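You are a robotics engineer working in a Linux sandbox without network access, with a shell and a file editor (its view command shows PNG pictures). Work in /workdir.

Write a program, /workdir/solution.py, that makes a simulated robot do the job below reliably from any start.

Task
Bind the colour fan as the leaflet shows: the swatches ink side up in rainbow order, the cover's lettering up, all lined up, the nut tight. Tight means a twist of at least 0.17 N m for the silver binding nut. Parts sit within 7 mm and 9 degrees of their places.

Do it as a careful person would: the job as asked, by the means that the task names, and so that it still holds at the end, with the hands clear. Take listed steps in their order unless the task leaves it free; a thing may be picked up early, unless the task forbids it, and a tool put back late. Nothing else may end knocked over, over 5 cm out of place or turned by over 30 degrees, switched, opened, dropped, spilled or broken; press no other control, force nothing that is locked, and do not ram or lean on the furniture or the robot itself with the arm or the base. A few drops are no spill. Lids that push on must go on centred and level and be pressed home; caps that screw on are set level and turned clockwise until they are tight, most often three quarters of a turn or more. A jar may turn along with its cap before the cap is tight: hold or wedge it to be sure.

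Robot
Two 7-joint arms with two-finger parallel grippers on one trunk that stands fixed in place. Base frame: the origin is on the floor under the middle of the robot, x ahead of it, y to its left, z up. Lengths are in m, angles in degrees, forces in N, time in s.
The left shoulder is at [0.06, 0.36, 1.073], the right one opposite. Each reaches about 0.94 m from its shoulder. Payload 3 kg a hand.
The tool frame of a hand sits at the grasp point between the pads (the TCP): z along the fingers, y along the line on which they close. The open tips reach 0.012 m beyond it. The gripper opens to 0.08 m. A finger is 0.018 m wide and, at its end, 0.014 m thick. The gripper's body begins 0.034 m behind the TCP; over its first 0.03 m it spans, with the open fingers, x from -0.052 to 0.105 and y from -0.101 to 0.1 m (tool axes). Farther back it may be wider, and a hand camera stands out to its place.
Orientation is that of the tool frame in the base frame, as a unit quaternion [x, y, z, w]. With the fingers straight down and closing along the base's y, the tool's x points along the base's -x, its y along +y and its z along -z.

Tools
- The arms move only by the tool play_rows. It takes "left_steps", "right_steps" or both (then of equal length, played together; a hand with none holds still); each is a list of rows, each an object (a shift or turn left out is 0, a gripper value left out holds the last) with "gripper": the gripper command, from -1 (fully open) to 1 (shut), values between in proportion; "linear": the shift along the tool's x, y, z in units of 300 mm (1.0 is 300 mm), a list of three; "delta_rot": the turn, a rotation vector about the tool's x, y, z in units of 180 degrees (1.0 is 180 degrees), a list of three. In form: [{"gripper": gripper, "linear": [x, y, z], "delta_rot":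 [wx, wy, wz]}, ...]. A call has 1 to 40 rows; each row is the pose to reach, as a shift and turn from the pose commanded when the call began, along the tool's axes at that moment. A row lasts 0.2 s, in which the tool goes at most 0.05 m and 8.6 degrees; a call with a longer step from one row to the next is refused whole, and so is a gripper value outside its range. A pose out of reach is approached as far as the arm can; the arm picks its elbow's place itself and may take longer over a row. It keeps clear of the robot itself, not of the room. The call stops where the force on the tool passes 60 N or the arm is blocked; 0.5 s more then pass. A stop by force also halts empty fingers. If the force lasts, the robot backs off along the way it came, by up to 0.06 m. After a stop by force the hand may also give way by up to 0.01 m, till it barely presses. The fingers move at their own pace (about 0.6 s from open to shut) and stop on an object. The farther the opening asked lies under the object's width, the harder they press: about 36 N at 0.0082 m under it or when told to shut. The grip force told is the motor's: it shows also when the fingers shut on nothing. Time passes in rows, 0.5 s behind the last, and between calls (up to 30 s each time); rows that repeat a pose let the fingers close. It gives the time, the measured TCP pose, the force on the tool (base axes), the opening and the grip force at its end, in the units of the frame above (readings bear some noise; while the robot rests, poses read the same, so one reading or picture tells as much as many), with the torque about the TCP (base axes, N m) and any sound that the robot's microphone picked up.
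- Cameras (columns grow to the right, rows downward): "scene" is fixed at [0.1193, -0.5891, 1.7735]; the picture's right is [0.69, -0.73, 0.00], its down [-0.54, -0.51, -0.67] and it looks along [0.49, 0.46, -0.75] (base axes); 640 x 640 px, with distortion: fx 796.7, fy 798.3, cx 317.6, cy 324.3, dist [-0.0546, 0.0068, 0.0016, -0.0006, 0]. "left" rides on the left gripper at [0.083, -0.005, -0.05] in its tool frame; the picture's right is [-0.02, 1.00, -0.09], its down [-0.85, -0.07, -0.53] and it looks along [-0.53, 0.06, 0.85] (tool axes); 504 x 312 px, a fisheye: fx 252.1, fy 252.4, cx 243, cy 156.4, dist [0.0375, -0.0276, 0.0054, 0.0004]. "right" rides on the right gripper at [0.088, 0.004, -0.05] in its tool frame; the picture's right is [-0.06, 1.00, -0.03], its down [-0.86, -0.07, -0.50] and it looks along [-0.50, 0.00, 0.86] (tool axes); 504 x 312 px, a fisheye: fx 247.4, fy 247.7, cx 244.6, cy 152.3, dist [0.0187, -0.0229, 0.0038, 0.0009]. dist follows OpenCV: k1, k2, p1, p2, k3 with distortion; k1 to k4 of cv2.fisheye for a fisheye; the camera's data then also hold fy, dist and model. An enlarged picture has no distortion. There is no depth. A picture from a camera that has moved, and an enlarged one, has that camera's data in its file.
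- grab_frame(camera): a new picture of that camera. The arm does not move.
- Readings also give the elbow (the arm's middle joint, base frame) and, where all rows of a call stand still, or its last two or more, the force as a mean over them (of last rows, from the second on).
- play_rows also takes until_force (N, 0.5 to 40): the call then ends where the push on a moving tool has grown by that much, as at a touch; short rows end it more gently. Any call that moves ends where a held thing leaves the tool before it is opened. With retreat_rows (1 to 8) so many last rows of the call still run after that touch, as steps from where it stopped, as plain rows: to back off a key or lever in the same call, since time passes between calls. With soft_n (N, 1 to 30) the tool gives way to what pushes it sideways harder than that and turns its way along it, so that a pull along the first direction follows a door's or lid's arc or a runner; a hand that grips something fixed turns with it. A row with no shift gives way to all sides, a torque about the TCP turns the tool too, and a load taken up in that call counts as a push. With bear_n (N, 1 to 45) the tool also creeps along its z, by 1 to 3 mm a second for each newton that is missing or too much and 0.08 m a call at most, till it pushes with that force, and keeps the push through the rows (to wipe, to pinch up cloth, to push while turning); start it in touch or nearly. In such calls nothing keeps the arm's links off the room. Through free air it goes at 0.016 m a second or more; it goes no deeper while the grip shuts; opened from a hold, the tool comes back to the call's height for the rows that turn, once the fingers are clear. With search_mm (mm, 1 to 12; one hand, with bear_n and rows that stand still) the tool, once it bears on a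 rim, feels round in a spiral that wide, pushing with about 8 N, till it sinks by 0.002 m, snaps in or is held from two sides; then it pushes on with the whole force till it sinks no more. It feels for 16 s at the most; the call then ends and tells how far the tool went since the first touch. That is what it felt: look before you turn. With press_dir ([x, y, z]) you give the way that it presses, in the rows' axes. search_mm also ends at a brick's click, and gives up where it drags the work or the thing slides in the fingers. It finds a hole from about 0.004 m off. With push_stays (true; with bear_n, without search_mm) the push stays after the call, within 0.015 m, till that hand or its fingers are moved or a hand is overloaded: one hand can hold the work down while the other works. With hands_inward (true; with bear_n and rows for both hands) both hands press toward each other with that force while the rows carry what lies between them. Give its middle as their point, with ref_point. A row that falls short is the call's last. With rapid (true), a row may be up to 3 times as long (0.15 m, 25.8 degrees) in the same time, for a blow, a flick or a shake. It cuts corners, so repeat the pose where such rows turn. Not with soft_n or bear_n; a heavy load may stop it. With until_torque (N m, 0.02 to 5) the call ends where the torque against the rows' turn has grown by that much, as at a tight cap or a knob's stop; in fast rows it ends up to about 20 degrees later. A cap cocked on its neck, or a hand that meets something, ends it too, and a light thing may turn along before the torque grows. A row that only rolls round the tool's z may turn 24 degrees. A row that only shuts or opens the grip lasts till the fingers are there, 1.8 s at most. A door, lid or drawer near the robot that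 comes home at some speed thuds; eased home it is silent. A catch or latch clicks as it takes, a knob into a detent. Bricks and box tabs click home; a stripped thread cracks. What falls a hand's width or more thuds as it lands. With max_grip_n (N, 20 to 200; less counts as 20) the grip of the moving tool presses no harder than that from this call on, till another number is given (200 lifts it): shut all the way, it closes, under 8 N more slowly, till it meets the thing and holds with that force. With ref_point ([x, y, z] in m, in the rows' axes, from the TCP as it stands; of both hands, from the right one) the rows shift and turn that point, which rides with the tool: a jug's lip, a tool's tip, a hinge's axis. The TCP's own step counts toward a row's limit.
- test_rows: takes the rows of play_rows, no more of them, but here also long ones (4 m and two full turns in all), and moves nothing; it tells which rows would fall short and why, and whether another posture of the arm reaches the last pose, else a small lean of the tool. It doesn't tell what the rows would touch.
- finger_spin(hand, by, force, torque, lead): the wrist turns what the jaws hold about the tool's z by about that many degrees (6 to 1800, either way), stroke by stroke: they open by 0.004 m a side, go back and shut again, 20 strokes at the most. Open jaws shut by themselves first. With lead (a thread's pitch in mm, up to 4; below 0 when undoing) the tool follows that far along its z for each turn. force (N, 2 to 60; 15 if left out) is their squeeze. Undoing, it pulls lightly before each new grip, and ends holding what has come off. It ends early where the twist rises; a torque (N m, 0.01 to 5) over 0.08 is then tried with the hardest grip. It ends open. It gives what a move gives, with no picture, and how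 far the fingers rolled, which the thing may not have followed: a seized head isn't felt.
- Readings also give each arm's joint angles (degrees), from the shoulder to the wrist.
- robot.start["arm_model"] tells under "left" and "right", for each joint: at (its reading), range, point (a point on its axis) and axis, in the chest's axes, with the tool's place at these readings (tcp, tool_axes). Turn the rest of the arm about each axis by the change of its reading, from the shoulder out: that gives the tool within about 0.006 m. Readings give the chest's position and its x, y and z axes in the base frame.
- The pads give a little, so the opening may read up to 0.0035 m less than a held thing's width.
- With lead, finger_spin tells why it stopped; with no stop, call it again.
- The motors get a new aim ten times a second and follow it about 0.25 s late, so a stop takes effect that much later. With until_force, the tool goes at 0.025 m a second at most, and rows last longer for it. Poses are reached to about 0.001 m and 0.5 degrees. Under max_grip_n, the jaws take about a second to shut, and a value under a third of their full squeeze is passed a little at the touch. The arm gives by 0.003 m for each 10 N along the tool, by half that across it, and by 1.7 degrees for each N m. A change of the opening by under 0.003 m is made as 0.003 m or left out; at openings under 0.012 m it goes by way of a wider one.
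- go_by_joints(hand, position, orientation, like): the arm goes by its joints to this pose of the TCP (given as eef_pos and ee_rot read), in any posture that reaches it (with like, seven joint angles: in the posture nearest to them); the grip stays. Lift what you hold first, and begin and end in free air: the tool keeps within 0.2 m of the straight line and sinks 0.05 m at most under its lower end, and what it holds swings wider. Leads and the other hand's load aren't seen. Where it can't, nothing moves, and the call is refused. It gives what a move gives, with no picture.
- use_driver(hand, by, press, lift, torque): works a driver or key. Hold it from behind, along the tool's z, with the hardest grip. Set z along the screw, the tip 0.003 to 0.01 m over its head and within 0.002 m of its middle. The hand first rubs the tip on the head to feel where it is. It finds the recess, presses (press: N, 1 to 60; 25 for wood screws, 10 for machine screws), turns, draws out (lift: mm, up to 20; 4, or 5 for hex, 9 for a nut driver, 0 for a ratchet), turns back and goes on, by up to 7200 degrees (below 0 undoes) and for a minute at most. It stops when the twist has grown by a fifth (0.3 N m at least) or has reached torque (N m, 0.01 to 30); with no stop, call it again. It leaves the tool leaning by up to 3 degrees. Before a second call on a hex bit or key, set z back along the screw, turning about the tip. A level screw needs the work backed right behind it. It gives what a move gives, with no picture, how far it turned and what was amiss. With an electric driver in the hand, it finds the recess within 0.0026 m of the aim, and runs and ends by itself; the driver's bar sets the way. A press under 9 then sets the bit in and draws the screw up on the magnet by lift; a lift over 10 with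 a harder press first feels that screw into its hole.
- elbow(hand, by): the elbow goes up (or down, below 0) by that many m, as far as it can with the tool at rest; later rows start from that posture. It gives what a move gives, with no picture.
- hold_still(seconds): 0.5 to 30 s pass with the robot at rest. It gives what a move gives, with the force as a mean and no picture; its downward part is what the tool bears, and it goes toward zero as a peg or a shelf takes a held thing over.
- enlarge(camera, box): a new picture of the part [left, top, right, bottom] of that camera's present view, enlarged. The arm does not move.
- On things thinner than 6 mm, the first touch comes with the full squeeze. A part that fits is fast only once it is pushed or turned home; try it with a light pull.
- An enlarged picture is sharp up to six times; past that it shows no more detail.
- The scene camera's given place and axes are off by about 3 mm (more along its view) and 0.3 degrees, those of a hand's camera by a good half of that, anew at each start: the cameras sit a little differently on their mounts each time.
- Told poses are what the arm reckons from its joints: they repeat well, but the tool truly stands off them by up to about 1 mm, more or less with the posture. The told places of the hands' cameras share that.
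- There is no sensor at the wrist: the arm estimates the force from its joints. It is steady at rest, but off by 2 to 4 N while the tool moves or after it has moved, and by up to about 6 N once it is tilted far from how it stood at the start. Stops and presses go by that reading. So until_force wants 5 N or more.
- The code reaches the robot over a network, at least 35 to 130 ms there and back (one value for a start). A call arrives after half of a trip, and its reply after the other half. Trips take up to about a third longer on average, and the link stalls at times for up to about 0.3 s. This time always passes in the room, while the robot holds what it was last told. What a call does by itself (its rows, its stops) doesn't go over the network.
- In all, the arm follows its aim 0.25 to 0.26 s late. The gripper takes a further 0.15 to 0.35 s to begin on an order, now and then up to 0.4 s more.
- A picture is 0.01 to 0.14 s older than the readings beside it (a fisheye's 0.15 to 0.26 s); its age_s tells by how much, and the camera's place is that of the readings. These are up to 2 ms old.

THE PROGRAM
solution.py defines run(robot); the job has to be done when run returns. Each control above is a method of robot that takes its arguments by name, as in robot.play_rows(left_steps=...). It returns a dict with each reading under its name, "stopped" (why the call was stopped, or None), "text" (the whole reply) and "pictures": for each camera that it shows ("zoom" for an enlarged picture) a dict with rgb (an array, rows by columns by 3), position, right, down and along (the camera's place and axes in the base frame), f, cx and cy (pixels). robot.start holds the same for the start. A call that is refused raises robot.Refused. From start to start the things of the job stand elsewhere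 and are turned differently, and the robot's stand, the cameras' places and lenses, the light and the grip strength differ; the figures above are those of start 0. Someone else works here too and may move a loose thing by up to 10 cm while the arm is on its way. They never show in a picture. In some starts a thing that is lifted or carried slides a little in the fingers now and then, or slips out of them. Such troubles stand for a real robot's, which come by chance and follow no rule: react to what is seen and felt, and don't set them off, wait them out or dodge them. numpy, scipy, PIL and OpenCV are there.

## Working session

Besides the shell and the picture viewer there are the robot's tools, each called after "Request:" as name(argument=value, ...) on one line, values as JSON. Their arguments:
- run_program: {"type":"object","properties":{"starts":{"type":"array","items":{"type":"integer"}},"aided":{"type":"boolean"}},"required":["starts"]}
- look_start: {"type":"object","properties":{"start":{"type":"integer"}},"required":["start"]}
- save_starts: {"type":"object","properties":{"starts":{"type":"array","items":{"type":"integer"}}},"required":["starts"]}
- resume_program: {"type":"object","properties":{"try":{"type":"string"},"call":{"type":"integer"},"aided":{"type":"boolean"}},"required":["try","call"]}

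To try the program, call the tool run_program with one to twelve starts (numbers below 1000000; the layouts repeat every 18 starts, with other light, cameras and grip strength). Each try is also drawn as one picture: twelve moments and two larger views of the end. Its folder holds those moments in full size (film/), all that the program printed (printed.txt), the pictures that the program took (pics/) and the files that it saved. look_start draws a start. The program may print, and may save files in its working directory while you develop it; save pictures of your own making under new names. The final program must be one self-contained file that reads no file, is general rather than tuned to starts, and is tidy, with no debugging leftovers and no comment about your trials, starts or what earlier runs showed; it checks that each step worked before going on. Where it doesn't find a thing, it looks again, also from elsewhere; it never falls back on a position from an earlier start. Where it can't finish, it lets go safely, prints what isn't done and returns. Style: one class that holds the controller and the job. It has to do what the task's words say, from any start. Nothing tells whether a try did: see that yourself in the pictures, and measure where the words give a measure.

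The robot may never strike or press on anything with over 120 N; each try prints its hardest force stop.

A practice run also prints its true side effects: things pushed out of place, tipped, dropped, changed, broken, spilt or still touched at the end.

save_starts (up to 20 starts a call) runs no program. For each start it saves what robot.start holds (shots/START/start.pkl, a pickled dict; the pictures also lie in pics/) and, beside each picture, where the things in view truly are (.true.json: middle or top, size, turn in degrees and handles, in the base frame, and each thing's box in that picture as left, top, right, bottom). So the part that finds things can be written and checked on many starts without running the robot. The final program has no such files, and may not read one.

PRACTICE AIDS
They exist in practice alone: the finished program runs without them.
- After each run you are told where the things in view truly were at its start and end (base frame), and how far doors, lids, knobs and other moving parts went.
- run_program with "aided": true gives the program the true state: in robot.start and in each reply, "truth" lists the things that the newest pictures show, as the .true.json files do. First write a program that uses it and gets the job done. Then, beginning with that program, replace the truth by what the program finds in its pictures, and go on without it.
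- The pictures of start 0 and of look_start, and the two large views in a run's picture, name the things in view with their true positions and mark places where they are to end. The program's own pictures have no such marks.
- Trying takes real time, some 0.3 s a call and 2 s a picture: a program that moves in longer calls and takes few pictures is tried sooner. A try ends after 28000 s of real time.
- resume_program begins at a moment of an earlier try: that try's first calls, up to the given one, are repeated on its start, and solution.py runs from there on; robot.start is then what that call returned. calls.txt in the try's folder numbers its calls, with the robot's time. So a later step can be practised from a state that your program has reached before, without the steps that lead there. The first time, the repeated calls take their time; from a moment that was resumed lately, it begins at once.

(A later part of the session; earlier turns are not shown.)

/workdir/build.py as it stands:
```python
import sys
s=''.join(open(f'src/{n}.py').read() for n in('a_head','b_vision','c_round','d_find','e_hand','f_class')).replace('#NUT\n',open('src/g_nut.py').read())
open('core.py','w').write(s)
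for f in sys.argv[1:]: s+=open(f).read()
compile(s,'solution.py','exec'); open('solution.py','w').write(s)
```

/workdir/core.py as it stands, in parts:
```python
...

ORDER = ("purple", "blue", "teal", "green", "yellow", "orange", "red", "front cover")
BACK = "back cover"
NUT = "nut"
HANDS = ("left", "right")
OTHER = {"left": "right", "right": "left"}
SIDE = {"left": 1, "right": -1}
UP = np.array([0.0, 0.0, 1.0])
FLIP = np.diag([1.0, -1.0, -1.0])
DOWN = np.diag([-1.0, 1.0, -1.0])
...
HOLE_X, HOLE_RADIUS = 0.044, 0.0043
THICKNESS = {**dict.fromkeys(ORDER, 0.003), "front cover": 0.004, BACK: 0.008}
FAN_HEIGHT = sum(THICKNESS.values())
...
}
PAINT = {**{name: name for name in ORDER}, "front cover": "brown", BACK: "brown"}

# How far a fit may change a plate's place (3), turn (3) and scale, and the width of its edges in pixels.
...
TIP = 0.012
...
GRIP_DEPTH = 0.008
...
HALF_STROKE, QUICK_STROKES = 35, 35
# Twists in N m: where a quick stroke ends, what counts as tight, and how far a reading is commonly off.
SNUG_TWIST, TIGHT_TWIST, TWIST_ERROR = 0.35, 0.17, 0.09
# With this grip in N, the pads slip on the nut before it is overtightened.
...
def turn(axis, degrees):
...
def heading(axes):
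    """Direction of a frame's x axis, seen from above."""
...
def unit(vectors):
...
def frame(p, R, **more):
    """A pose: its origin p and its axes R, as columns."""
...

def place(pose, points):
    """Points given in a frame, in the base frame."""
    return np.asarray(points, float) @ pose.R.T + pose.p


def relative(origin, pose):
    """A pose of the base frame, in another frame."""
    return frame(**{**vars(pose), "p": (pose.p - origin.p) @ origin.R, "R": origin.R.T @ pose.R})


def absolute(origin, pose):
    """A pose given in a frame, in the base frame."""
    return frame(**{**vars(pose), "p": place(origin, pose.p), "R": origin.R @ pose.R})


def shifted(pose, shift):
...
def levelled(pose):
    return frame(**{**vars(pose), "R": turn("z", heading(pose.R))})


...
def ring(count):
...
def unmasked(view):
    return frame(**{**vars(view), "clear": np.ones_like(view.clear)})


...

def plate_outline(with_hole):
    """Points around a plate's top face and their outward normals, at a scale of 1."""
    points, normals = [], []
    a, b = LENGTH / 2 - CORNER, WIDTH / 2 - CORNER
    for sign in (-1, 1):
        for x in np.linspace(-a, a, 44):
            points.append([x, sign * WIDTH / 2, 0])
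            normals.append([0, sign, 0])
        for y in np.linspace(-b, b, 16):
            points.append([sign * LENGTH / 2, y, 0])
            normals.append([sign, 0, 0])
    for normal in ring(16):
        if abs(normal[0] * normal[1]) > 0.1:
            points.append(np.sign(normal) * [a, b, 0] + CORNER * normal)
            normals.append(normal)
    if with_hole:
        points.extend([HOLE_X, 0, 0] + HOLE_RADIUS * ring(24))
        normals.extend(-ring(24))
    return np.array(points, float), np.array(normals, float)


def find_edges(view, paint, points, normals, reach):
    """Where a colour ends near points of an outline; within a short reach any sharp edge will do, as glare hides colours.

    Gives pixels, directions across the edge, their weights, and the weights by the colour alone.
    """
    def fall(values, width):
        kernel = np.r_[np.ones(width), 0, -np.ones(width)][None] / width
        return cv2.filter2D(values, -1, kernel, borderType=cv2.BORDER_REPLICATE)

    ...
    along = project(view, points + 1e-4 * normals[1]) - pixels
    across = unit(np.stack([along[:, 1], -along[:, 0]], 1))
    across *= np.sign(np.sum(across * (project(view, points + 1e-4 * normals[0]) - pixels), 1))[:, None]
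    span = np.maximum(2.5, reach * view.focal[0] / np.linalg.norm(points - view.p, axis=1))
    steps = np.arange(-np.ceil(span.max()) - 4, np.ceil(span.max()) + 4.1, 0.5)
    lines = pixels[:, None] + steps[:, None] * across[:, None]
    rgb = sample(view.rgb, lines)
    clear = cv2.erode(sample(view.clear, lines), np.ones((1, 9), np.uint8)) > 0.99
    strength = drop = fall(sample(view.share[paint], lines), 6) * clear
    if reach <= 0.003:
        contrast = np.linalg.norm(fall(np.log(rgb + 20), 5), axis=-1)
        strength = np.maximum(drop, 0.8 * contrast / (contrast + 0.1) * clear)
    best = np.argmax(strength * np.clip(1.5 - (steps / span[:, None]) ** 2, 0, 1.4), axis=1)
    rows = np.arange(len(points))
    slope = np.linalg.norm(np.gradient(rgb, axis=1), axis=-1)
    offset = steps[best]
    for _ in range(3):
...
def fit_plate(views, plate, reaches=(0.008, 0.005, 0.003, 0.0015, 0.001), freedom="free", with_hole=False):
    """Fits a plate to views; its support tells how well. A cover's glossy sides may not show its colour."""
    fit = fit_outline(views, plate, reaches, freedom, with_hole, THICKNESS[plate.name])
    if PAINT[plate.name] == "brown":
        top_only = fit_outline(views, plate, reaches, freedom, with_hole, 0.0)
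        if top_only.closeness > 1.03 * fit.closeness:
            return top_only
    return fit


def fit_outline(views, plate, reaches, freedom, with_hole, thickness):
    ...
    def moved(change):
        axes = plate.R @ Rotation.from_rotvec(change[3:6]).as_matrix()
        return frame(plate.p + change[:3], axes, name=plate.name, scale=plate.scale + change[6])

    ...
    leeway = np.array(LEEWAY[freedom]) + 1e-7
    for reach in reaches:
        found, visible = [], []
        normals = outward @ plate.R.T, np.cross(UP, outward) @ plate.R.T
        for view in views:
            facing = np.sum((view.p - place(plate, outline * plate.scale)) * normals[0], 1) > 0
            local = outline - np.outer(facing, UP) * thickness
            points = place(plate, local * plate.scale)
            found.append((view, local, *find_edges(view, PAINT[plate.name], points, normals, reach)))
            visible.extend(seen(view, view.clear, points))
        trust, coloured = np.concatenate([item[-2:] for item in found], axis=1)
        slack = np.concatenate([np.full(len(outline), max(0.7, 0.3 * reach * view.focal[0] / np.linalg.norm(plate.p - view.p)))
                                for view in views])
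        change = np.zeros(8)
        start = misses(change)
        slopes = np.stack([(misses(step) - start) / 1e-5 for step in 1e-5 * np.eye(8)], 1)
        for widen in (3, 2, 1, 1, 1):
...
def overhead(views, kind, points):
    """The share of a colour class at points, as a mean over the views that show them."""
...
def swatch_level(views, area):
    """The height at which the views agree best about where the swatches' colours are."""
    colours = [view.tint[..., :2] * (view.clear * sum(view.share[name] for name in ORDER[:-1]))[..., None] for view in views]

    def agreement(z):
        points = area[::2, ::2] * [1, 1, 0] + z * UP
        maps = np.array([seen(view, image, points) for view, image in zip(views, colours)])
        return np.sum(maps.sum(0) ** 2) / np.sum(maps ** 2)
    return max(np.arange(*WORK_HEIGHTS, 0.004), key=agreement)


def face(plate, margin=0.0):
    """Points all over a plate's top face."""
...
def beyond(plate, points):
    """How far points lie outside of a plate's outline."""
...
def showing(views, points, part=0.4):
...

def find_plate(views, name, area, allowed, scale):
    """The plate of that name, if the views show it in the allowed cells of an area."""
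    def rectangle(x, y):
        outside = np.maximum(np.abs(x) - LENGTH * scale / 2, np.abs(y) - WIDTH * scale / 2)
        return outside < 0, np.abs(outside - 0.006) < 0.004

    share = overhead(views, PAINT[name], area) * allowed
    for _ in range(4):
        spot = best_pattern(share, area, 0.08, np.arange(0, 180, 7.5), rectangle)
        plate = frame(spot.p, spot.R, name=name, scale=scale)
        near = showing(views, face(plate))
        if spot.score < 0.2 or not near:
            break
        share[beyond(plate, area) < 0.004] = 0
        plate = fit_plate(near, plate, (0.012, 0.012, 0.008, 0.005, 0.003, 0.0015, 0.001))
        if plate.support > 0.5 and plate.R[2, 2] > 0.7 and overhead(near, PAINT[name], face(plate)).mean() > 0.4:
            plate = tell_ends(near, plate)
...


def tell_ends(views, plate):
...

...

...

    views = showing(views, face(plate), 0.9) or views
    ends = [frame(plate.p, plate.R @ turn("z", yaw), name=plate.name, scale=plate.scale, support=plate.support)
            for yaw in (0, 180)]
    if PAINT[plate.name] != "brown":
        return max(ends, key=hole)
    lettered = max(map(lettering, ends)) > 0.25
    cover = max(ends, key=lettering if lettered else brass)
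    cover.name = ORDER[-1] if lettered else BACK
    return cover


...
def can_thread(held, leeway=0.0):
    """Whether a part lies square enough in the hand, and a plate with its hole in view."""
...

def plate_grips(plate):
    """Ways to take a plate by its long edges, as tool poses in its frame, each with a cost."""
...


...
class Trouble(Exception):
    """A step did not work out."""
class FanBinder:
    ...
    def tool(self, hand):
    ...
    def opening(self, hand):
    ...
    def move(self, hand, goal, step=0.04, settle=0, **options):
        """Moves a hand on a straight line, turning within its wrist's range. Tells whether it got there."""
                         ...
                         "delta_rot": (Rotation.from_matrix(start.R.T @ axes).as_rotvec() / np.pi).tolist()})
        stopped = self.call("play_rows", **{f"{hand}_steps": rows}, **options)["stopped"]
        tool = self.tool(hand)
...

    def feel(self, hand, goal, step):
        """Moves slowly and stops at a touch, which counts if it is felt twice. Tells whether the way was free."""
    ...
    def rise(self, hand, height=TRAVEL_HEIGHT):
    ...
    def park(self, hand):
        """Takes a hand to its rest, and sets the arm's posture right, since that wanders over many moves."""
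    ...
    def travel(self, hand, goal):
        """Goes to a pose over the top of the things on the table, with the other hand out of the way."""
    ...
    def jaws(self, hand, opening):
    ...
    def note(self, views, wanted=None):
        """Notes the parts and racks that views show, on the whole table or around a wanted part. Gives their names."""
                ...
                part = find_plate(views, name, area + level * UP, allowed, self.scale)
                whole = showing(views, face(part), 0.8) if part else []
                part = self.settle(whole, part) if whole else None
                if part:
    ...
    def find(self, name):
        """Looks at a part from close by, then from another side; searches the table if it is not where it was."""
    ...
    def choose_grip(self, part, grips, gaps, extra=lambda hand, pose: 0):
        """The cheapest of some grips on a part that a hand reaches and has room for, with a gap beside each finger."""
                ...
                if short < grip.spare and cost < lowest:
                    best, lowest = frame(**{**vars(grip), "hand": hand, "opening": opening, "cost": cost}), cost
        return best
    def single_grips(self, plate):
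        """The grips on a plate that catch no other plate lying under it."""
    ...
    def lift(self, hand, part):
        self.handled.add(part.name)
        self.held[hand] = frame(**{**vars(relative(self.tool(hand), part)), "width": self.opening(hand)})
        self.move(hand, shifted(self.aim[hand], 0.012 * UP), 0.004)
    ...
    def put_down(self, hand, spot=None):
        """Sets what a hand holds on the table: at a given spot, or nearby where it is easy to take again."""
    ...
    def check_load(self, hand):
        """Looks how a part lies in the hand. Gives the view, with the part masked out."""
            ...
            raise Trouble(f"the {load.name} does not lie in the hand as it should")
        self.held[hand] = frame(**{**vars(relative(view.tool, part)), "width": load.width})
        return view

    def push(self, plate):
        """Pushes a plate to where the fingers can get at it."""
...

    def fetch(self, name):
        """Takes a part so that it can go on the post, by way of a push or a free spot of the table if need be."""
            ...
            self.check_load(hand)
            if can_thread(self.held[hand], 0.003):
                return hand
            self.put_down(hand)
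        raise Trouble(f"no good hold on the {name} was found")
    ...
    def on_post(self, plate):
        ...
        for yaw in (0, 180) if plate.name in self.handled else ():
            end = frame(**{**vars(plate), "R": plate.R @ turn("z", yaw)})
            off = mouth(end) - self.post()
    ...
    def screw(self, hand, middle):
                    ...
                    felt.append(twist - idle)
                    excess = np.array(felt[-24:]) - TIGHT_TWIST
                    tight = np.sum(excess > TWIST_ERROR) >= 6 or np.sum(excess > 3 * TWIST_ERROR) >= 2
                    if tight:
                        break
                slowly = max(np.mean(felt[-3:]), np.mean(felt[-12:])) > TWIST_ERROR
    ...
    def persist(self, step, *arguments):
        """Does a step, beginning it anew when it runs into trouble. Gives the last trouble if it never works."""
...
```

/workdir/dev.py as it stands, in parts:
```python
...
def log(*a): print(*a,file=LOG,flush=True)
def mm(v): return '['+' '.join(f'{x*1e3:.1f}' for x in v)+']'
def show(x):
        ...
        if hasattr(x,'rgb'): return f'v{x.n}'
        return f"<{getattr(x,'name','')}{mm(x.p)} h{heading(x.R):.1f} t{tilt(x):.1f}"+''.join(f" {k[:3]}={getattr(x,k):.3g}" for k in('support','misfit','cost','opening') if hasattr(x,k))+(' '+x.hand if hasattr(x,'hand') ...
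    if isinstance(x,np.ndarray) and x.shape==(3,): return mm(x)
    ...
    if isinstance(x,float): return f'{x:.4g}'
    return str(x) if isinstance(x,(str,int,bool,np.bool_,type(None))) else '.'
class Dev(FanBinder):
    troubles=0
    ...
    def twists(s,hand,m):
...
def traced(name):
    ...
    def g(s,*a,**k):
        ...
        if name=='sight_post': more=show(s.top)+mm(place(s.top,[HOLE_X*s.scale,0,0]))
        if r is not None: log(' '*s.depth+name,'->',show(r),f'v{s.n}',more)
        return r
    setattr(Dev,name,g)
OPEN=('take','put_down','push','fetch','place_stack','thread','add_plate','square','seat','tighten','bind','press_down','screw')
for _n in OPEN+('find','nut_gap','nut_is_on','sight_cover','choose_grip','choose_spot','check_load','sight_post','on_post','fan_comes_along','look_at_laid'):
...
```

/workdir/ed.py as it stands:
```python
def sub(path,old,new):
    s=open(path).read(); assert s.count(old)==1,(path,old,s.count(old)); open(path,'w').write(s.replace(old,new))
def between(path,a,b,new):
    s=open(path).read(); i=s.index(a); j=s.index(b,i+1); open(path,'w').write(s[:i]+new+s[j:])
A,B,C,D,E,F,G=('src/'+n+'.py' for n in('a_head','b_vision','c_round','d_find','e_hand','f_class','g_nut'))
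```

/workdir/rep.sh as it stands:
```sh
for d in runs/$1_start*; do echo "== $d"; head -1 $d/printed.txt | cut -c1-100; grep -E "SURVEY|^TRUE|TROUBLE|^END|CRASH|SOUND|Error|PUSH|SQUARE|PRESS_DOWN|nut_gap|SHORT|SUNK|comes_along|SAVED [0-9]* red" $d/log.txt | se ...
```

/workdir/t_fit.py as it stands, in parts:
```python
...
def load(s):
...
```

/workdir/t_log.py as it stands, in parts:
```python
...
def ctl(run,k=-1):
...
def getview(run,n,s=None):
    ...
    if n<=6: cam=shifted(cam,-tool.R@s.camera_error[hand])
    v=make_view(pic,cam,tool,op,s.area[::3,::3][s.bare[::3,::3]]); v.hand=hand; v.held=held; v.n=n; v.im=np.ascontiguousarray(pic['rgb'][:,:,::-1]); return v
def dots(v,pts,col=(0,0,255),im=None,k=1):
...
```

```bash
cd /workdir && cat > e2.py <<'E'
from ed import *
sub(B,'''def plate_outline(with_hole):''','''def paint(plate):
    """The colour class of a plate's upper face. A swatch's back is white."""
    return "brown" if plate.name in (FRONT, BACK) else "pale" if plate.face_down else plate.name


def plate_outline(with_hole):''')
sub(B,'def find_edges(view, paint,','def find_edges(view, colour,')
sub(B,'view.share[paint]','view.share[colour]')
sub(B,'if PAINT[plate.name] == "brown"','if paint(plate) == "brown"')
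sub(B,'find_edges(view, PAINT[plate.name],','find_edges(view, paint(plate),')
sub(B,'return frame(plate.p + change[:3], axes, name=plate.name, scale=plate.scale + change[6])','return changed(plate, p=plate.p + change[:3], R=axes, scale=plate.scale + change[6])')
sub(B,'''def place(pose, points):''','''def changed(pose, **changes):
    return frame(**{**vars(pose), **changes})


def place(pose, points):''')
sub(B,'frame(**{**vars(pose), "p": (pose.p - origin.p) @ origin.R, "R": origin.R.T @ pose.R})','changed(pose, p=(pose.p - origin.p) @ origin.R, R=origin.R.T @ pose.R)')
sub(B,'frame(**{**vars(pose), "p": place(origin, pose.p), "R": origin.R @ pose.R})','changed(pose, p=place(origin, pose.p), R=origin.R @ pose.R)')
sub(B,'frame(**{**vars(pose), "R": turn("z", heading(pose.R))})','changed(pose, R=turn("z", heading(pose.R)))')
sub(B,'frame(**{**vars(view), "clear": np.ones_like(view.clear)})','changed(view, clear=np.ones_like(view.clear))')
sub(F,'frame(**{**vars(grip), "hand": hand, "opening": opening, "cost": cost})','changed(grip, hand=hand, opening=opening, cost=cost)')
sub(F,'frame(**{**vars(relative(self.tool(hand), part)), "width": self.opening(hand)})','changed(relative(self.tool(hand), part), width=self.opening(hand))')
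sub(F,'frame(**{**vars(relative(view.tool, part)), "width": load.width})','changed(relative(view.tool, part), width=load.width)')
sub(F,'frame(**{**vars(plate), "R": plate.R @ turn("z", yaw)})','changed(plate, R=plate.R @ turn("z", yaw))')
sub(A,'''PAINT = {**{name: name for name in ORDER}, "front cover": "brown", BACK: "brown"}
''','')
sub(A,'''ORDER = ("purple", "blue", "teal", "green", "yellow", "orange", "red", "front cover")
BACK = "back cover"
NUT = "nut"
''','''SWATCHES = ("purple", "blue", "teal", "green", "yellow", "orange", "red")
BACK, FRONT, NUT = "back cover", "front cover", "nut"
ORDER = (*SWATCHES, FRONT)
''')
sub(A,'{**dict.fromkeys(ORDER, 0.003), "front cover": 0.004, BACK: 0.008}','{**dict.fromkeys(SWATCHES, 0.003), FRONT: 0.004, BACK: 0.008}')
sub(D,'for name in ORDER[:-1]','for name in SWATCHES')
sub(F,'for name in ORDER[:-1]','for name in SWATCHES')
sub(D,'def find_plate(views, name, area, allowed, scale):','def find_plate(views, name, area, allowed, scale, face_down=False):')
sub(D,'''    share = overhead(views, PAINT[name], area) * allowed
''','''    wanted = SimpleNamespace(name=name, scale=scale, face_down=face_down)
    share = overhead(views, paint(wanted), area) * allowed
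''')
sub(D,'plate = frame(spot.p, spot.R, name=name, scale=scale)','plate = changed(wanted, p=spot.p, R=spot.R)')
sub(D,'overhead(near, PAINT[name],','overhead(near, paint(plate),')
between(D,'    ends = [frame(plate.p','        return max(ends, key=hole)','''    ends = [changed(plate, R=plate.R @ turn("z", yaw)) for yaw in (0, 180)]
    if plate.name in SWATCHES or plate.face_down:
''')
sub(D,'ORDER[-1] if lettered','FRONT if lettered')
sub(F,'''                whole = showing(views, face(part), 0.8) if part else []
''','''                if part is None and name in self.handled and name not in self.stacked:
                    part = find_plate(views, name, area + level * UP, allowed, self.scale, face_down=True)
                whole = showing(views, face(part), 0.97 if by_the_way else 0.8) if part else []
''')
sub(F,'''            if can_thread(self.held[hand], 0.003):
                return hand
''','''            if name != NUT and part.face_down:
                hand = self.turn_over(hand)
            elif can_thread(self.held[hand], 0.003):
                return hand
''')
sub(F,'''    def fetch(self, name):''','''    def turn_over(self, giver):
        """Passes the plate in hand to the other hand, which takes it from its other face. Gives that hand."""
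        taker, middle = OTHER[giver], self.area[self.bare & (np.abs(self.area[..., 1]) < 0.08)]
        meeting = [min(0.69, np.median(middle[:, 0])), 0, self.table + 0.24]
        self.travel(giver, frame(meeting, DOWN))
        self.move(giver, frame(meeting, turn("x", -90 * SIDE[giver]) @ DOWN), settle=2)
        plate = absolute(self.check_load(giver).tool, self.held[giver])
        plate = changed(plate, p=place(plate, -THICKNESS[plate.name] * UP), R=plate.R @ FLIP, face_down=not plate.face_down)
        giving = relative(plate, self.tool(giver))
        along = giving.p[0] + (0.028 if giving.p[0] < 0 else -0.028)
        pose = absolute(plate, frame([along, 0, TIP - GRIP_DEPTH], FLIP if giving.R[0, 0] > 0 else DOWN))
        self.jaws(taker, plate.width + 0.018)
        self.move(taker, shifted(pose, -0.15 * pose.R[:, 2]))
        self.move(taker, pose, 0.012, settle=2)
        if abs(self.jaws(taker, plate.width - 0.012) - plate.width) > 0.003:
            raise Trouble(f"the other hand did not get hold of the {plate.name}")
        self.held = {giver: None, taker: relative(self.tool(taker), plate)}
        self.jaws(giver, plate.width + 0.018)
        self.move(giver, shifted(self.aim[giver], -0.1 * self.aim[giver].R[:, 2]), 0.02)
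        self.park(giver)
        self.move(taker, frame(meeting, DOWN))
        return taker

    def fetch(self, name):''')
sub(G,'''                    excess = np.array(felt[-24:]) - TIGHT_TWIST
                    tight = np.sum(excess > TWIST_ERROR) >= 6 or np.sum(excess > 3 * TWIST_ERROR) >= 2
                    if tight:
''','''                    tight = feels_tight(felt)
                    if tight:
''')
sub(E,'''def plate_grips(plate):''','''def feels_tight(twists):
    """Whether twist readings show a tight nut: by a clear stop, or by enough twist that lasts over more than a stroke."""
    earlier, later = np.array(twists[-39:-15]), twists[-15:]
    return twists[-1] > FULL_TWIST or (np.sum(earlier > TIGHT_TWIST + TWIST_ERROR) >= 5 and np.mean(later) > TWIST_ERROR)


def plate_grips(plate):''')
sub(A,'''# Twists in N m: where a quick stroke ends, what counts as tight, and how far a reading is commonly off.
SNUG_TWIST, TIGHT_TWIST, TWIST_ERROR = 0.35, 0.17, 0.09''','''# Twists in N m: what counts as tight, where a quick and a slow stroke end, and how far a reading is commonly off.
TIGHT_TWIST, SNUG_TWIST, FULL_TWIST, TWIST_ERROR = 0.17, 0.35, 0.52, 0.09''')
sub('dev.py',"'press_down','screw')","'press_down','screw','turn_over')")
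sub('dev.py',"('support','misfit','cost','opening')","('support','misfit','cost','opening','face_down')")
sub('dev.py',"if hasattr(x,k))+","if getattr(x,k,0))+")
E
python3 e2.py && sed -i 's/PUSH|SQUARE/PUSH|TURN_OVER|SQUARE/' rep.sh && python3 - <<'E'
s=open('/workdir/t_log.py').read()
s=s.replace("    return s\ndef raw","    for p in s.parts.values(): vars(p).setdefault('face_down',False)\n    return s\ndef raw").replace("v.held=held;","v.held=held and changed(held,face_down=getattr(held,'face_down',False));")
open('/workdir/t_log.py','w').write(s)
E
python3 build.py && cat > t_50.py <<'E'
from t_log import *
run='039_start50'; s=ctl(run,3)
for n in (38,39,40):
    v=getview(run,n,s)
    print(s.note([v],'blue'), vars(s.parts['blue']))
s=ctl(run,3); print(s.note([getview(run,n,s) for n in range(41,47)]), s.parts['blue'].p)
E
python3 t_50.py; grep SAVED runs/039_start50/log.txt | head -4
```

```text
['purple', 'blue'] {'p': array([0.72657668, 0.0606543 , 0.73388625]), 'R': array([[-2.18423735e-01,  9.75854022e-01,  9.86848393e-12],
       [-9.75854022e-01, -2.18423735e-01, -3.57420505e-13],
       [ 1.80672088e-12, -9.70826886e-12,  1.00000000e+00]]), 'name': 'blue', 'scale': 1.02875, 'face_down': True, 'support': 1.0, 'closeness': 124.23633039976632, 'misfit': np.float64(0.01696767051122028)}
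['purple', 'blue'] {'p': array([0.72666186, 0.06045184, 0.73388625]), 'R': array([[-2.19354431e-01,  9.75645240e-01,  7.62241275e-12],
       [-9.75645240e-01, -2.19354431e-01, -8.52023968e-12],
       [-6.64072128e-12, -9.30572304e-12,  1.00000000e+00]]), 'name': 'blue', 'scale': 1.02875, 'face_down': True, 'support': 1.0, 'closeness': 122.28665389647881, 'misfit': np.float64(0.017707495353959324)}
['purple', 'blue'] {'p': array([0.72671874, 0.06071975, 0.73388625]), 'R': array([[-2.18633444e-01,  9.75807059e-01,  8.99886124e-12],
       [-9.75807059e-01, -2.18633444e-01,  6.56355463e-12],
       [ 8.37221497e-12, -7.34613977e-12,  1.00000000e+00]]), 'name': 'blue', 'scale': 1.02875, 'face_down': True, 'support': 1.0, 'closeness': 120.863527576022, 'misfit': np.float64(0.019507034084917274)}
['purple', 'blue', 'teal', 'green', 'yellow', 'orange', 'red', 'front cover', 'nut'] [0.72689367 0.06019039 0.73532595]
SAVED 24 back cover 1.028
SAVED 57 back cover 1.028
SAVED 91 purple 1.029
SAVED 392 purple 1.029
```

```bash
cd /workdir && cat > x_flip.py <<'E'
def experiment(d):
    for p in d.parts.values(): vars(p).setdefault('face_down',False)
    d.aim={h:d.tool(h) for h in HANDS}; d.handled.add('blue'); d.parts['blue'].p[:2]=d.tool('left').p[:2]
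    log(d.persist(d.add_plate,'blue'))
    log('J',d.reading['left_joint angles'],d.reading['right_joint angles'])
    h=d.fetch(FRONT); h=d.turn_over(h); d.put_down(h)
    h=d.fetch(FRONT); d.put_down(h); d.find(FRONT)
E
python3 mkresume.py 039_start50 91 x_flip.py
```

```text
(no output)
```

Request:
resume_program(try="039_start50", call=172, aided=true)

```text
start 50: the program ran to its end; ended at 465 s after 105 calls; force stops 0; side effects: sf rack right is still touched; picture: runs/040_start50/film.png
truly, at the start (base frame, m): fan back cover middle [0.729, 0.197, 0.754], turned -160.0 degrees; purple swatch middle [0.81, -0.093, 0.746], turned 5.0 degrees; blue swatch middle [0.73, 0.537, 0.732], turned 13.0 degrees; teal swatch middle [0.771, 0.318, 0.746], turned 18.0 degrees; green swatch middle [0.816, -0.164, 0.742], turned 4.0 degrees; yellow swatch middle [0.746, 0.467, 0.741], turned 13.0 degrees; orange swatch middle [0.821, -0.236, 0.732], turned 5.0 degrees; red swatch middle [0.761, 0.397, 0.746], turned 13.0 degrees; fan front cover middle [0.804, -0.022, 0.747], turned 5.0 degrees; silver binding nut middle [0.617, 0.393, 0.74], turned 94.0 degrees; drying rack middle [0.811, 0.443, 0.738], turned -106.0 degrees; drying rack middle [0.83, -0.089, 0.738], turned -41.0 degrees
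truly, at the end (base frame, m): fan back cover middle [0.658, 0.056, 0.754], turned 70.0 degrees; purple swatch middle [0.658, 0.056, 0.741], turned 70.0 degrees; blue swatch middle [0.708, -0.002, 0.732], turned 32.0 degrees; teal swatch middle [0.771, 0.318, 0.746], turned 18.0 degrees; green swatch middle [0.823, -0.172, 0.74], turned -4.0 degrees; yellow swatch middle [0.745, 0.467, 0.741], turned 13.0 degrees; orange swatch middle [0.821, -0.236, 0.732], turned 5.0 degrees; red swatch middle [0.762, 0.395, 0.746], turned 15.0 degrees; fan front cover middle [0.836, -0.028, 0.746], turned -10.0 degrees; silver binding nut middle [0.617, 0.393, 0.74], turned 94.0 degrees; drying rack middle [0.851, -0.096, 0.737], turned -44.0 degrees; colour fan leaflet middle [1.015, 0.159, 0.857], turned -93.0 degrees
```

```bash
cd /workdir; grep -vE "^ *#" runs/040_start50/log.txt | sed 's/^ *//' | cut -c1-140 | head -70
```

```text
ADD_PLATE blue
find -> <blue[726.9 60.7 733.9] h-102.6 t0.0 sup=1 mis=0.0183 fac=1> v21 true [0.726, 0.061, 0.732] -103.0 180
on_post -> False v21 
FETCH blue
find -> <blue[726.6 60.4 733.9] h-102.7 t0.0 sup=1 mis=0.0177 fac=1> v22 true [0.726, 0.061, 0.732] -103.0 180
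choose_grip -> <[-9.1 0.0 4.0] h0.0 t0.0 cos=2.31 ope=0.0466 left> v22 
TAKE <blue[726.6 60.4 733.9] h-102.7 t0.0 sup=1 mis=0.0177 fac=1> <[-9.1 0.0 4.0] h0.0 t0.0 cos=2.31 ope=0.0466 left>
take -> left v23 
check_load -> v24 v24 <blue[8.6 0.1 8.6] h-0.1 t0.4 sup=0.737 mis=0.00266 fac=1>
TURN_OVER left
TROUBLE turn_over the blue slipped out of the fingers # 107 v 24
ADD_PLATE blue
find -> <blue[684.2 -5.8 742.2] h-138.1 t21.6 sup=1 fac=1> v25 true [0.685, -0.005, 0.739] -138.0 160
on_post -> False v25 
FETCH blue
find -> <blue[684.5 -5.5 742.1] h-138.1 t21.4 sup=0.992 fac=1> v26 true [0.685, -0.005, 0.739] -138.0 160
PUSH <blue[684.5 -5.5 742.1] h-138.1 t21.4 sup=0.992 fac=1>
choose_grip -> <[-23.1 -36.0 -1.7] h-89.7 t21.4 cos=20.2 left> v26 
find -> <blue[687.4 -10.7 739.4] h-139.6 t14.0 sup=1 fac=1> v27 true [0.688, -0.01, 0.737] -140.0 167
PUSH <blue[687.4 -10.7 739.4] h-139.6 t14.0 sup=1 fac=1>
choose_grip -> <[-38.6 -36.1 0.3] h-89.9 t14.0 cos=20.6 left> v27 
find -> <blue[688.3 -16.2 733.9] h-151.2 t0.0 sup=1 mis=0.00595 fac=1> v28 true [0.689, -0.017, 0.732] -151.0 180
PUSH <blue[688.3 -16.2 733.9] h-151.2 t0.0 sup=1 mis=0.00595 fac=1>
choose_grip -> <[36.5 0.0 4.0] h0.0 t0.0 cos=5.81 ope=0.0472 right> v28 
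choose_grip -> <[76.7 0.0 4.0] h180.0 t0.0 cos=20.1 right> v28 
find -> <blue[709.1 -1.3 733.9] h-147.8 t0.0 sup=1 mis=0.00149 fac=1> v29 true [0.709, -0.002, 0.732] -148.0 180
PUSH <blue[709.1 -1.3 733.9] h-147.8 t0.0 sup=1 mis=0.00149 fac=1>
choose_grip -> <[-76.7 0.0 4.0] h-0.0 t0.0 cos=15.2 left> v29 
find -> <blue[708.8 -1.1 733.9] h-147.8 t0.0 sup=1 mis=0.00467 fac=1> v30 true [0.709, -0.002, 0.732] -148.0 180
PUSH <blue[708.8 -1.1 733.9] h-147.8 t0.0 sup=1 mis=0.00467 fac=1>
TROUBLE push the fingers cannot get at the blue # 162 v 30
ADD_PLATE blue
find -> <blue[708.7 -1.1 733.9] h-147.8 t0.0 sup=1 mis=0.00351 fac=1> v31 true [0.709, -0.002, 0.732] -148.0 180
on_post -> False v31 
FETCH blue
find -> <blue[708.7 -1.0 733.9] h-147.8 t0.0 sup=1 mis=0.00315 fac=1> v32 true [0.709, -0.002, 0.732] -148.0 180
PUSH <blue[708.7 -1.0 733.9] h-147.8 t0.0 sup=1 mis=0.00315 fac=1>
TROUBLE push the fingers cannot get at the blue # 166 v 32
ADD_PLATE blue
find -> <blue[708.6 -1.1 733.9] h-147.8 t0.0 sup=1 mis=0.00181 fac=1> v33 true [0.709, -0.002, 0.732] -148.0 180
on_post -> False v33 
FETCH blue
find -> <blue[708.4 -1.0 733.9] h-147.8 t0.0 sup=1 mis=0.00252 fac=1> v34 true [0.709, -0.002, 0.732] -148.0 180
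PUSH <blue[708.4 -1.0 733.9] h-147.8 t0.0 sup=1 mis=0.00252 fac=1>
TROUBLE push the fingers cannot get at the blue # 170 v 34
ADD_PLATE blue
find -> <blue[708.4 -1.0 733.9] h-147.8 t0.0 sup=1 mis=0.00247 fac=1> v35 true [0.709, -0.002, 0.732] -148.0 180
on_post -> False v35 
FETCH blue
find -> <blue[708.7 -0.9 733.9] h-147.8 t0.0 sup=1 mis=0.00272 fac=1> v36 true [0.709, -0.002, 0.732] -148.0 180
PUSH <blue[708.7 -0.9 733.9] h-147.8 t0.0 sup=1 mis=0.00272 fac=1>
TROUBLE push the fingers cannot get at the blue # 174 v 36
ADD_PLATE blue
find -> <blue[708.8 -0.9 733.9] h-147.8 t0.0 sup=1 mis=0.00341 fac=1> v37 true [0.709, -0.002, 0.732] -148.0 180
on_post -> False v37 
FETCH blue
find -> <blue[708.9 -1.1 733.9] h-147.8 t0.0 sup=1 mis=0.00319 fac=1> v38 true [0.709, -0.002, 0.732] -148.0 180
PUSH <blue[708.9 -1.1 733.9] h-147.8 t0.0 sup=1 mis=0.00319 fac=1>
TROUBLE push the fingers cannot get at the blue # 178 v 38
ADD_PLATE blue
find -> <blue[708.8 -1.2 733.9] h-147.8 t0.0 sup=1 mis=0.00311 fac=1> v39 true [0.709, -0.002, 0.732] -148.0 180
on_post -> False v39 
FETCH blue
find -> <blue[708.9 -1.1 733.9] h-147.8 t0.0 sup=1 mis=0.00318 fac=1> v40 true [0.709, -0.002, 0.732] -148.0 180
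PUSH <blue[708.9 -1.1 733.9] h-147.8 t0.0 sup=1 mis=0.00318 fac=1>
TROUBLE push the fingers cannot get at the blue # 182 v 40
ADD_PLATE blue
find -> <blue[708.7 -1.0 733.9] h-147.8 t0.0 sup=1 mis=0.00229 fac=1> v41 true [0.709, -0.002, 0.732] -148.0 180
on_post -> False v41 
FETCH blue
```

```bash
cd /workdir && grep -E "^ *#" runs/040_start50/log.txt | sed 's/play_rows //; s/^ *//' | cut -c1-130 | sed -n '12,16p;44,66p' ; tail -22 runs/040_start50/log.txt | grep "#" | cut -c1-200; python3 mont.py 3 400 runs/040_start50/v0{24,25,27,28,29,31}.jpg
```

```text
#107 left [689.7 -0.4 970.2] y0.1 t0.2 F[-0.1, 0.4, -1.5] Mz-0.01 w0.0294 g0.0 J-1 @291.8 stopped in row 12 (left hand): the held 
#108 left [420.6 549.1 951.1] y0.2 t0.2 F[0.5, -0.6, -0.8] Mz0.1 w0.0294 g0.0 J-26 @296.4 
#109 go_by_joints left [420.1 549.5 950.8] y0.2 t0.3 F[1.0, 0.2, -1.4] Mz0.07 w0.0294 g0.1 J0 @298.7  TEXT 
#110 right [681.6 -0.9 835.4] y29.9 t0.3 F[-0.7, -1.5, -0.2] Mz0.16 w0.0498 g0.1 J18 @303.0 
#112 right [684.2 -6.2 836.8] y29.4 t0.2 F[0.3, -2.2, -0.1] Mz0.08 w0.0498 g0.0 J18 @304.8 
#143 right [647.9 -39.6 743.9] y-151.0 t0.3 F[-1.2, -2.8, -1.6] Mz0.13 w0.0 g49.8 J42 @380.5 
#144 right [646.1 -40.8 745.6] y-151.2 t0.3 F[0.3, -1.5, -2.0] Mz0.11 w0.0 g48.9 J42 @381.3 
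#145 right [645.5 -41.2 821.0] y-151.2 t0.3 F[0.6, -1.8, -1.2] Mz0.09 w0.0 g50.1 J47 @382.7 
#146 right [420.1 -550.1 950.6] y-0.0 t0.4 F[-0.6, -1.0, -1.7] Mz0.15 w0.0 g49.2 J35 @388.5 
#147 go_by_joints right [420.4 -549.6 950.6] y0.2 t0.1 F[0.1, -3.8, -0.2] Mz0.31 w0.0 g49.9 J1 @390.3  TEXT 
#148 right [689.5 -17.6 836.6] y28.4 t0.1 F[0.0, -1.4, 0.1] Mz0.07 w0.0 g49.4 J18 @394.6 
#150 left [418.6 549.9 949.0] y0.2 t0.2 F[-0.9, -0.9, -0.2] Mz0.07 w0.0 g44.6 J-3 @396.3 
#151 right [419.6 -550.8 950.5] y-0.3 t0.3 F[0.4, -1.7, -0.7] Mz0.04 w0.0 g49.5 J1 @400.1 
#152 left [774.0 40.0 819.6] y32.5 t0.0 F[-1.5, 0.8, -0.2] Mz0.02 w0.0 g44.6 J8 @403.9 
#153 left [774.1 40.4 761.4] y32.4 t0.0 F[0.3, 1.5, -0.5] Mz0.04 w0.0 g44.6 J7 @405.7 
#154 left [774.7 40.3 756.5] y32.4 t0.0 F[0.6, 0.0, -0.9] Mz0.11 w0.0 g44.3 J7 @407.7 stopped in row 6 (left hand): the force on t
#155 left [774.6 40.5 756.5] y32.4 t0.0 F[-0.5, 1.2, -1.1] Mz0.14 w0.0 g44.8 J7 @408.9 stopped in row 3 (left hand): the force on 
#156 left [773.7 40.7 757.8] y32.4 t0.0 F[-0.1, 2.0, -1.0] Mz0.07 w0.0 g45.0 J7 @409.7 
#157 left [748.3 24.6 757.4] y32.4 t0.0 F[-0.6, 0.9, 0.0] Mz0.02 w0.0 g44.6 J7 @412.4 
#158 left [751.2 25.7 759.9] y32.4 t0.0 F[-0.9, -0.3, 0.0] Mz0.09 w0.0 g44.6 J7 @413.2 
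#159 left [750.9 26.2 821.3] y32.4 t0.0 F[0.2, -0.4, -2.0] Mz0.07 w0.0 g44.5 J8 @414.6 
#160 left [420.8 551.4 951.2] y-0.1 t0.2 F[0.5, -1.2, 0.2] Mz-0.01 w0.0 g44.9 J-8 @418.5 
#161 right [711.2 -2.0 836.3] y28.5 t0.4 F[0.2, -2.3, 0.8] Mz-0.03 w0.0 g49.3 J18 @422.7 
#163 right [710.1 -1.8 837.0] y28.9 t0.2 F[0.1, -0.6, -1.0] Mz0.14 w0.0 g49.4 J18 @424.8 
#165 right [710.0 -1.8 837.0] y28.9 t0.2 F[0.2, -0.6, -0.9] Mz0.13 w0.0 g49.9 J18 @426.6 
#167 right [709.3 -0.9 837.1] y28.9 t0.2 F[0.6, -0.6, 0.4] Mz0.13 w0.0 g49.5 J18 @428.8 
#169 right [709.4 -1.0 835.8] y28.9 t0.2 F[0.8, -0.6, -1.2] Mz0.16 w0.0 g49.1 J18 @430.6 
#171 right [709.3 -1.0 835.8] y28.9 t0.2 F[0.8, -0.7, -1.2] Mz0.16 w0.0 g49.8 J18 @432.7 
  #196 play_rows left [793.4 -17.6 765.6] y-4.5 t19.9 F[-0.7, 0.5, 1.2] Mz0.04 w0.049 g0.1 J8 @465.4 stopped in row 3 (left hand): the force on the tool changed by as much as was asked; the commanded 
TROUBLE take the fingers did not get beside the front cover # 196 v 44
```

View /workdir/view/m.png

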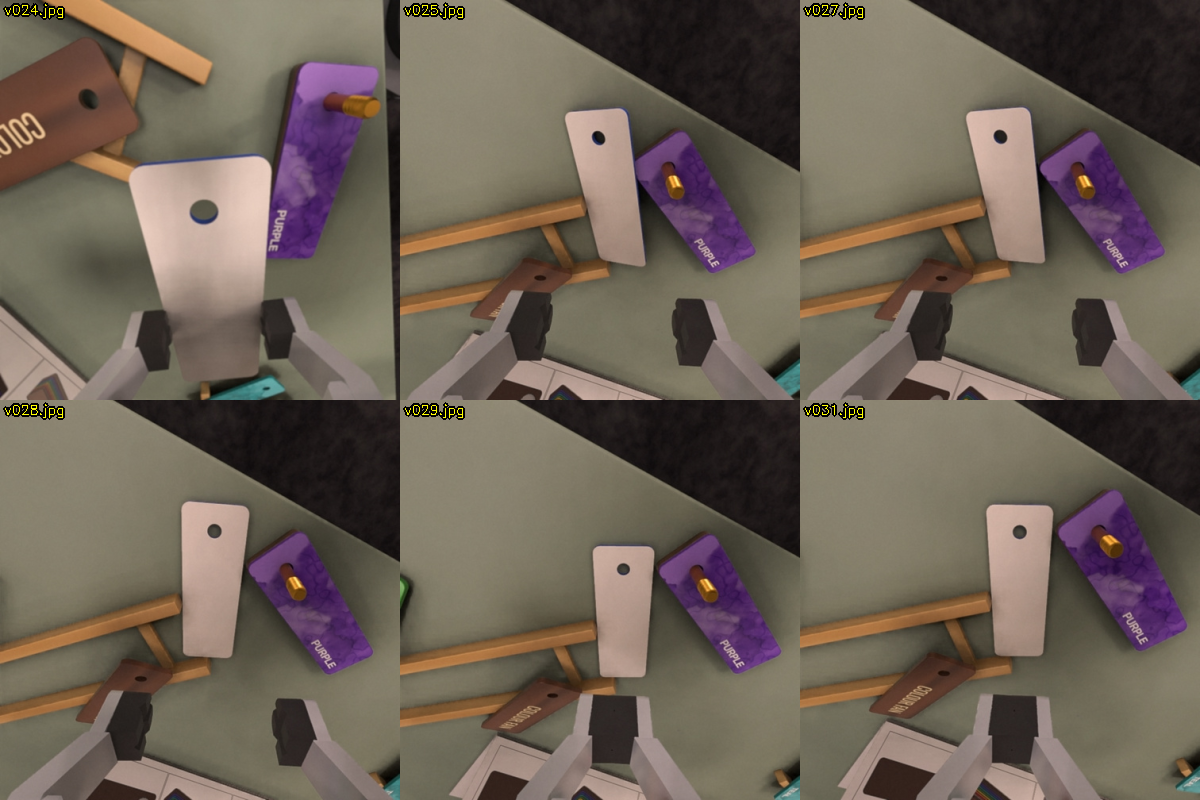

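```bash
cd /workdir && cat > t_slip.py <<'E'
import glob,re,sys
for f in sorted(glob.glob(sys.argv[1]+'/log.txt')):
    L=open(f).read().split('\n'); 
    if not any(l.startswith('SURVEY') for l in L): continue
    table=float([l for l in L if l.startswith('SURVEY')][0].split()[1]); rows=[]; g=0
    for l in L:
        m=re.search(r'TAKE <([a-z ]+)\[(\S+) (\S+) (\S+)\]',l)
        if m: rows.append([m[1][0].upper() if m[1] in('nut','back cover') else 'L' if float(m[4])/1e3-table<0.007 else 'h' if float(m[4])/1e3-table<0.022 else 'S','',[]])
        m=re.search(r'check_load.*<([a-z ]+)\[(\S+) (\S+) (\S+)\] h\S+ t(\S+)',l)
        if m and rows: rows[-1][2].append((float(m[2]),float(m[4]),float(m[5])))
        m=re.search(r' w0.0[34]\d* g(\S+)',l)
        if m: g=max(g,float(m[1]))
        if 'slipped out' in l and rows: rows[-1][1]='!'
    def slid(r):
        if r[0]=='N' or len(r[2])<2: return ''
        d=[b-a for a,b in zip(r[2][0],r[2][-1])]
        return f'({d[0]:.0f},{d[1]:.0f},{d[2]:.0f})' if abs(d[0])>1.6 or abs(d[1])>1.6 or abs(d[2])>2 else ''
    print(f[5:-8],int(g),' '.join(r[0]+r[1]+slid(r) for r in rows))
E
python3 t_slip.py 'runs/03[0-9]_*'
```

```text
032_start1 41 B h h L h h h h h N
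032_start4 50 B h L L! L! L!
033_start4 50 B! B h(-0,2,4) h(0,2,3) L h(0,2,2) h L L L h h N
033_start42 58 B h h h h L h h L h L h L L N
033_start43 60 B B h h h h L h h h h N N
033_start45 52 B h L h h L h L h h(0,6,0) h! h h! h h h h h h
033_start47 62 B h h L h h h h h S h
033_start50 65 B! B! B h L! h h h L h L h h L! L N
037_start54 32 B h h h h h h h h N
037_start56 0 B B B B B B B B
037_start57 59 B h h h h(-0,0,2) h h h h h h h h
037_start59 62 h! L L h h h h h h(-0,4,0) h! h N
037_start62 52 B! B h(0,2,3) h h h(0,3,5) h h h h N
037_start64 49 B h h h L h h h h h N
038_start43 60 B h h h h L h h h h N N
038_start45 53 B h L h h L h L h h L h h(0,4,3) N
038_start50 65 B B h L! h h(0,4,2) h! h! h L h L h L h h L N! N S N N
038_start56 38 B h h h h(-0,7,5) h(0,2,2) h h h N!
038_start57 59 B h h h h h h h h N
038_start66 61 B h h(-0,3,0) h h h h h h N
038_start67 63 B h h h h h h h h N
038_start69 61 B B h L! h h! L h h L h h h L N N! N
038_start70 52 B B h h h L h h h h L N
038_start71 31 B h h h h h h h L h L(0,2,1) N
039_start50 65 B! B h L! h L! L! L!
039_start57 59 B h h h(-0,3,3) h h h h h N
039_start67 62 B h h h h h h h h N
039_start69 61 B h h h h h L! L h h h S h L N N
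039_start73 51 B h h L h h h h L h N
039_start74 54 B h h h h h h h h N
```

```bash
cd /workdir && cat > e3.py <<'E'
from ed import *
s=open(E).read().rstrip('\n')+'''


def plate_drags(plate):
    """Ways to drag a plate over the table, with shut fingers pressed on it."""
    for way in np.concatenate([length * ring(8) for length in (0.025, 0.05, 0.08)]) @ levelled(plate).R.T:
        for along in (-0.025, 0, 0.025):
            for yaw in range(0, 360, 45):
                yield frame(place(plate, [along, 0, TIP + 0.001]), turn("z", yaw) @ FLIP, width=0.0, spare=0.001, way=way,
                            cost=40 * abs(along) + 15 * np.linalg.norm(way))
'''
open(E,'w').write(s)
between(F,'    def push(self, plate):','    def turn_over','''    def outlook(self, plate, way):
        """A cost for shifting a plate: by what it would run into, and how well it could be taken then."""
        moved, obstacles = shifted(plate, way), self.obstacles(plate.name)
        grip = self.choose_grip(moved, self.single_grips(moved), (0.003,))
        swept = np.minimum(beyond(moved, obstacles), beyond(shifted(plate, way / 2), obstacles)) < -0.001
        blocked = swept & (beyond(plate, obstacles) > 0) & (obstacles[:, 2] > plate.p[2])
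        at_edge = moved.p[0] - 0.05 < self.area[self.bare & (np.abs(self.area[..., 1] - moved.p[1]) < 0.01), 0].min(initial=1)
        return (grip.cost if grip else 12) + 6 * blocked.any() + 12 * (at_edge and way[0] < 0)

    def push(self, plate):
        """Shifts a plate to where the fingers can get at it: drags it if it lies flat on the table, else pushes it."""
        flat = face(plate)[:, 2].max() < self.table + 0.006
        pushes, outlook = [relative(plate, push) for push in (plate_drags if flat else plate_pushes)(plate)], {}
        for push in pushes:
            if tuple(push.way) not in outlook:
                outlook[tuple(push.way)] = self.outlook(plate, push.way)
            push.cost += outlook[tuple(push.way)]
        push = self.choose_grip(plate, pushes, (0.003, 0.001))
        if push is None:
            raise Trouble(f"the fingers cannot get at the {plate.name}")
        hand, start = push.hand, absolute(plate, push)
        self.failed_grips.append(start)
        self.jaws(hand, 0.0)
        self.travel(hand, shifted(start, 0.025 * UP))
        if flat:
            self.feel(hand, shifted(start, -0.005 * UP), 0.002)
            self.move(hand, shifted(self.aim[hand], push.way), 0.004, bear_n=6)
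        else:
            if not self.feel(hand, start, 0.002):
                self.move(hand, shifted(self.aim[hand], 0.001 * UP))
            self.move(hand, shifted(self.aim[hand], push.way + 0.006 * unit(push.way)), 0.003, until_force=8)
            self.move(hand, shifted(self.aim[hand], 0.002 * UP - 0.003 * unit(push.way)))
        self.rise(hand)

''')
sub(F,'''        self.travel(giver, frame(meeting, DOWN))
        self.move(giver, frame(meeting, turn("x", -90 * SIDE[giver]) @ DOWN), settle=2)
''','''        self.travel(giver, frame(meeting, turn("x", -90 * SIDE[giver]) @ DOWN))
''')
sub('dev.py',"+(' '+x.hand if hasattr(x,'hand') else '')","+(' '+x.hand if hasattr(x,'hand') else '')+(' way'+mm(x.way) if hasattr(x,'way') else '')")
sub('dev.py',"        if r is not None: log(","        if r is not None and not (name=='choose_grip' and sys._getframe(1).f_code.co_name=='outlook'): log(")
E
python3 e3.py; cat > x_flip.py <<'E'
def experiment(d):
    for p in d.parts.values(): vars(p).setdefault('face_down',False)
    d.aim={h:d.tool(h) for h in HANDS}; d.handled.add('blue'); d.parts['blue'].p[:2]=[.69,0]
    log(d.persist(d.add_plate,'blue'))
    log('J',d.reading['left_joint angles'],d.reading['right_joint angles'])
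    h=d.fetch(FRONT); h=d.turn_over(h); d.put_down(h)
    h=d.fetch(FRONT); d.put_down(h); d.find(FRONT)
E
python3 mkresume.py 039_start50 91 x_flip.py; sed -n '185,192p' runs/040_start50/calls.txt | cut -c1-100
```

```text
185 287.4 s play_rows
186 288.9 s play_rows
187 289.0 s enlarge
188 291.8 s play_rows
189 296.4 s play_rows
190 298.7 s go_by_joints
191 303.0 s play_rows
192 303.1 s enlarge
```

Request:
resume_program(try="040_start50", call=188, aided=true)

```text
start 50: the program ran to its end; ended at 534 s after 146 calls; force stops 0; side effects: none; picture: runs/041_start50/film.png
truly, at the start (base frame, m): fan back cover middle [0.729, 0.197, 0.754], turned -160.0 degrees; purple swatch middle [0.81, -0.093, 0.746], turned 5.0 degrees; blue swatch middle [0.73, 0.537, 0.732], turned 13.0 degrees; teal swatch middle [0.771, 0.318, 0.746], turned 18.0 degrees; green swatch middle [0.816, -0.164, 0.742], turned 4.0 degrees; yellow swatch middle [0.746, 0.467, 0.741], turned 13.0 degrees; orange swatch middle [0.821, -0.236, 0.732], turned 5.0 degrees; red swatch middle [0.761, 0.397, 0.746], turned 13.0 degrees; fan front cover middle [0.804, -0.022, 0.747], turned 5.0 degrees; silver binding nut middle [0.617, 0.393, 0.74], turned 94.0 degrees; drying rack middle [0.811, 0.443, 0.738], turned -106.0 degrees; drying rack middle [0.83, -0.089, 0.738], turned -41.0 degrees
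truly, at the end (base frame, m): fan back cover middle [0.658, 0.054, 0.754], turned 70.0 degrees; purple swatch middle [0.658, 0.054, 0.741], turned 70.0 degrees; blue swatch middle [0.658, 0.055, 0.744], turned 70.0 degrees; teal swatch middle [0.771, 0.318, 0.746], turned 18.0 degrees; green swatch middle [0.815, -0.169, 0.741], turned 1.0 degrees; yellow swatch middle [0.745, 0.467, 0.741], turned 13.0 degrees; orange swatch middle [0.821, -0.236, 0.732], turned 5.0 degrees; red swatch middle [0.762, 0.395, 0.746], turned 15.0 degrees; fan front cover middle [0.757, 0.119, 0.733], turned 60.0 degrees; silver binding nut middle [0.617, 0.393, 0.74], turned 94.0 degrees; drying rack middle [0.832, -0.093, 0.738], turned -41.0 degrees; colour fan leaflet middle [1.015, 0.159, 0.857], turned -93.0 degrees; drying rack middle [0.811, 0.443, 0.738], turned -106.0 degrees
```

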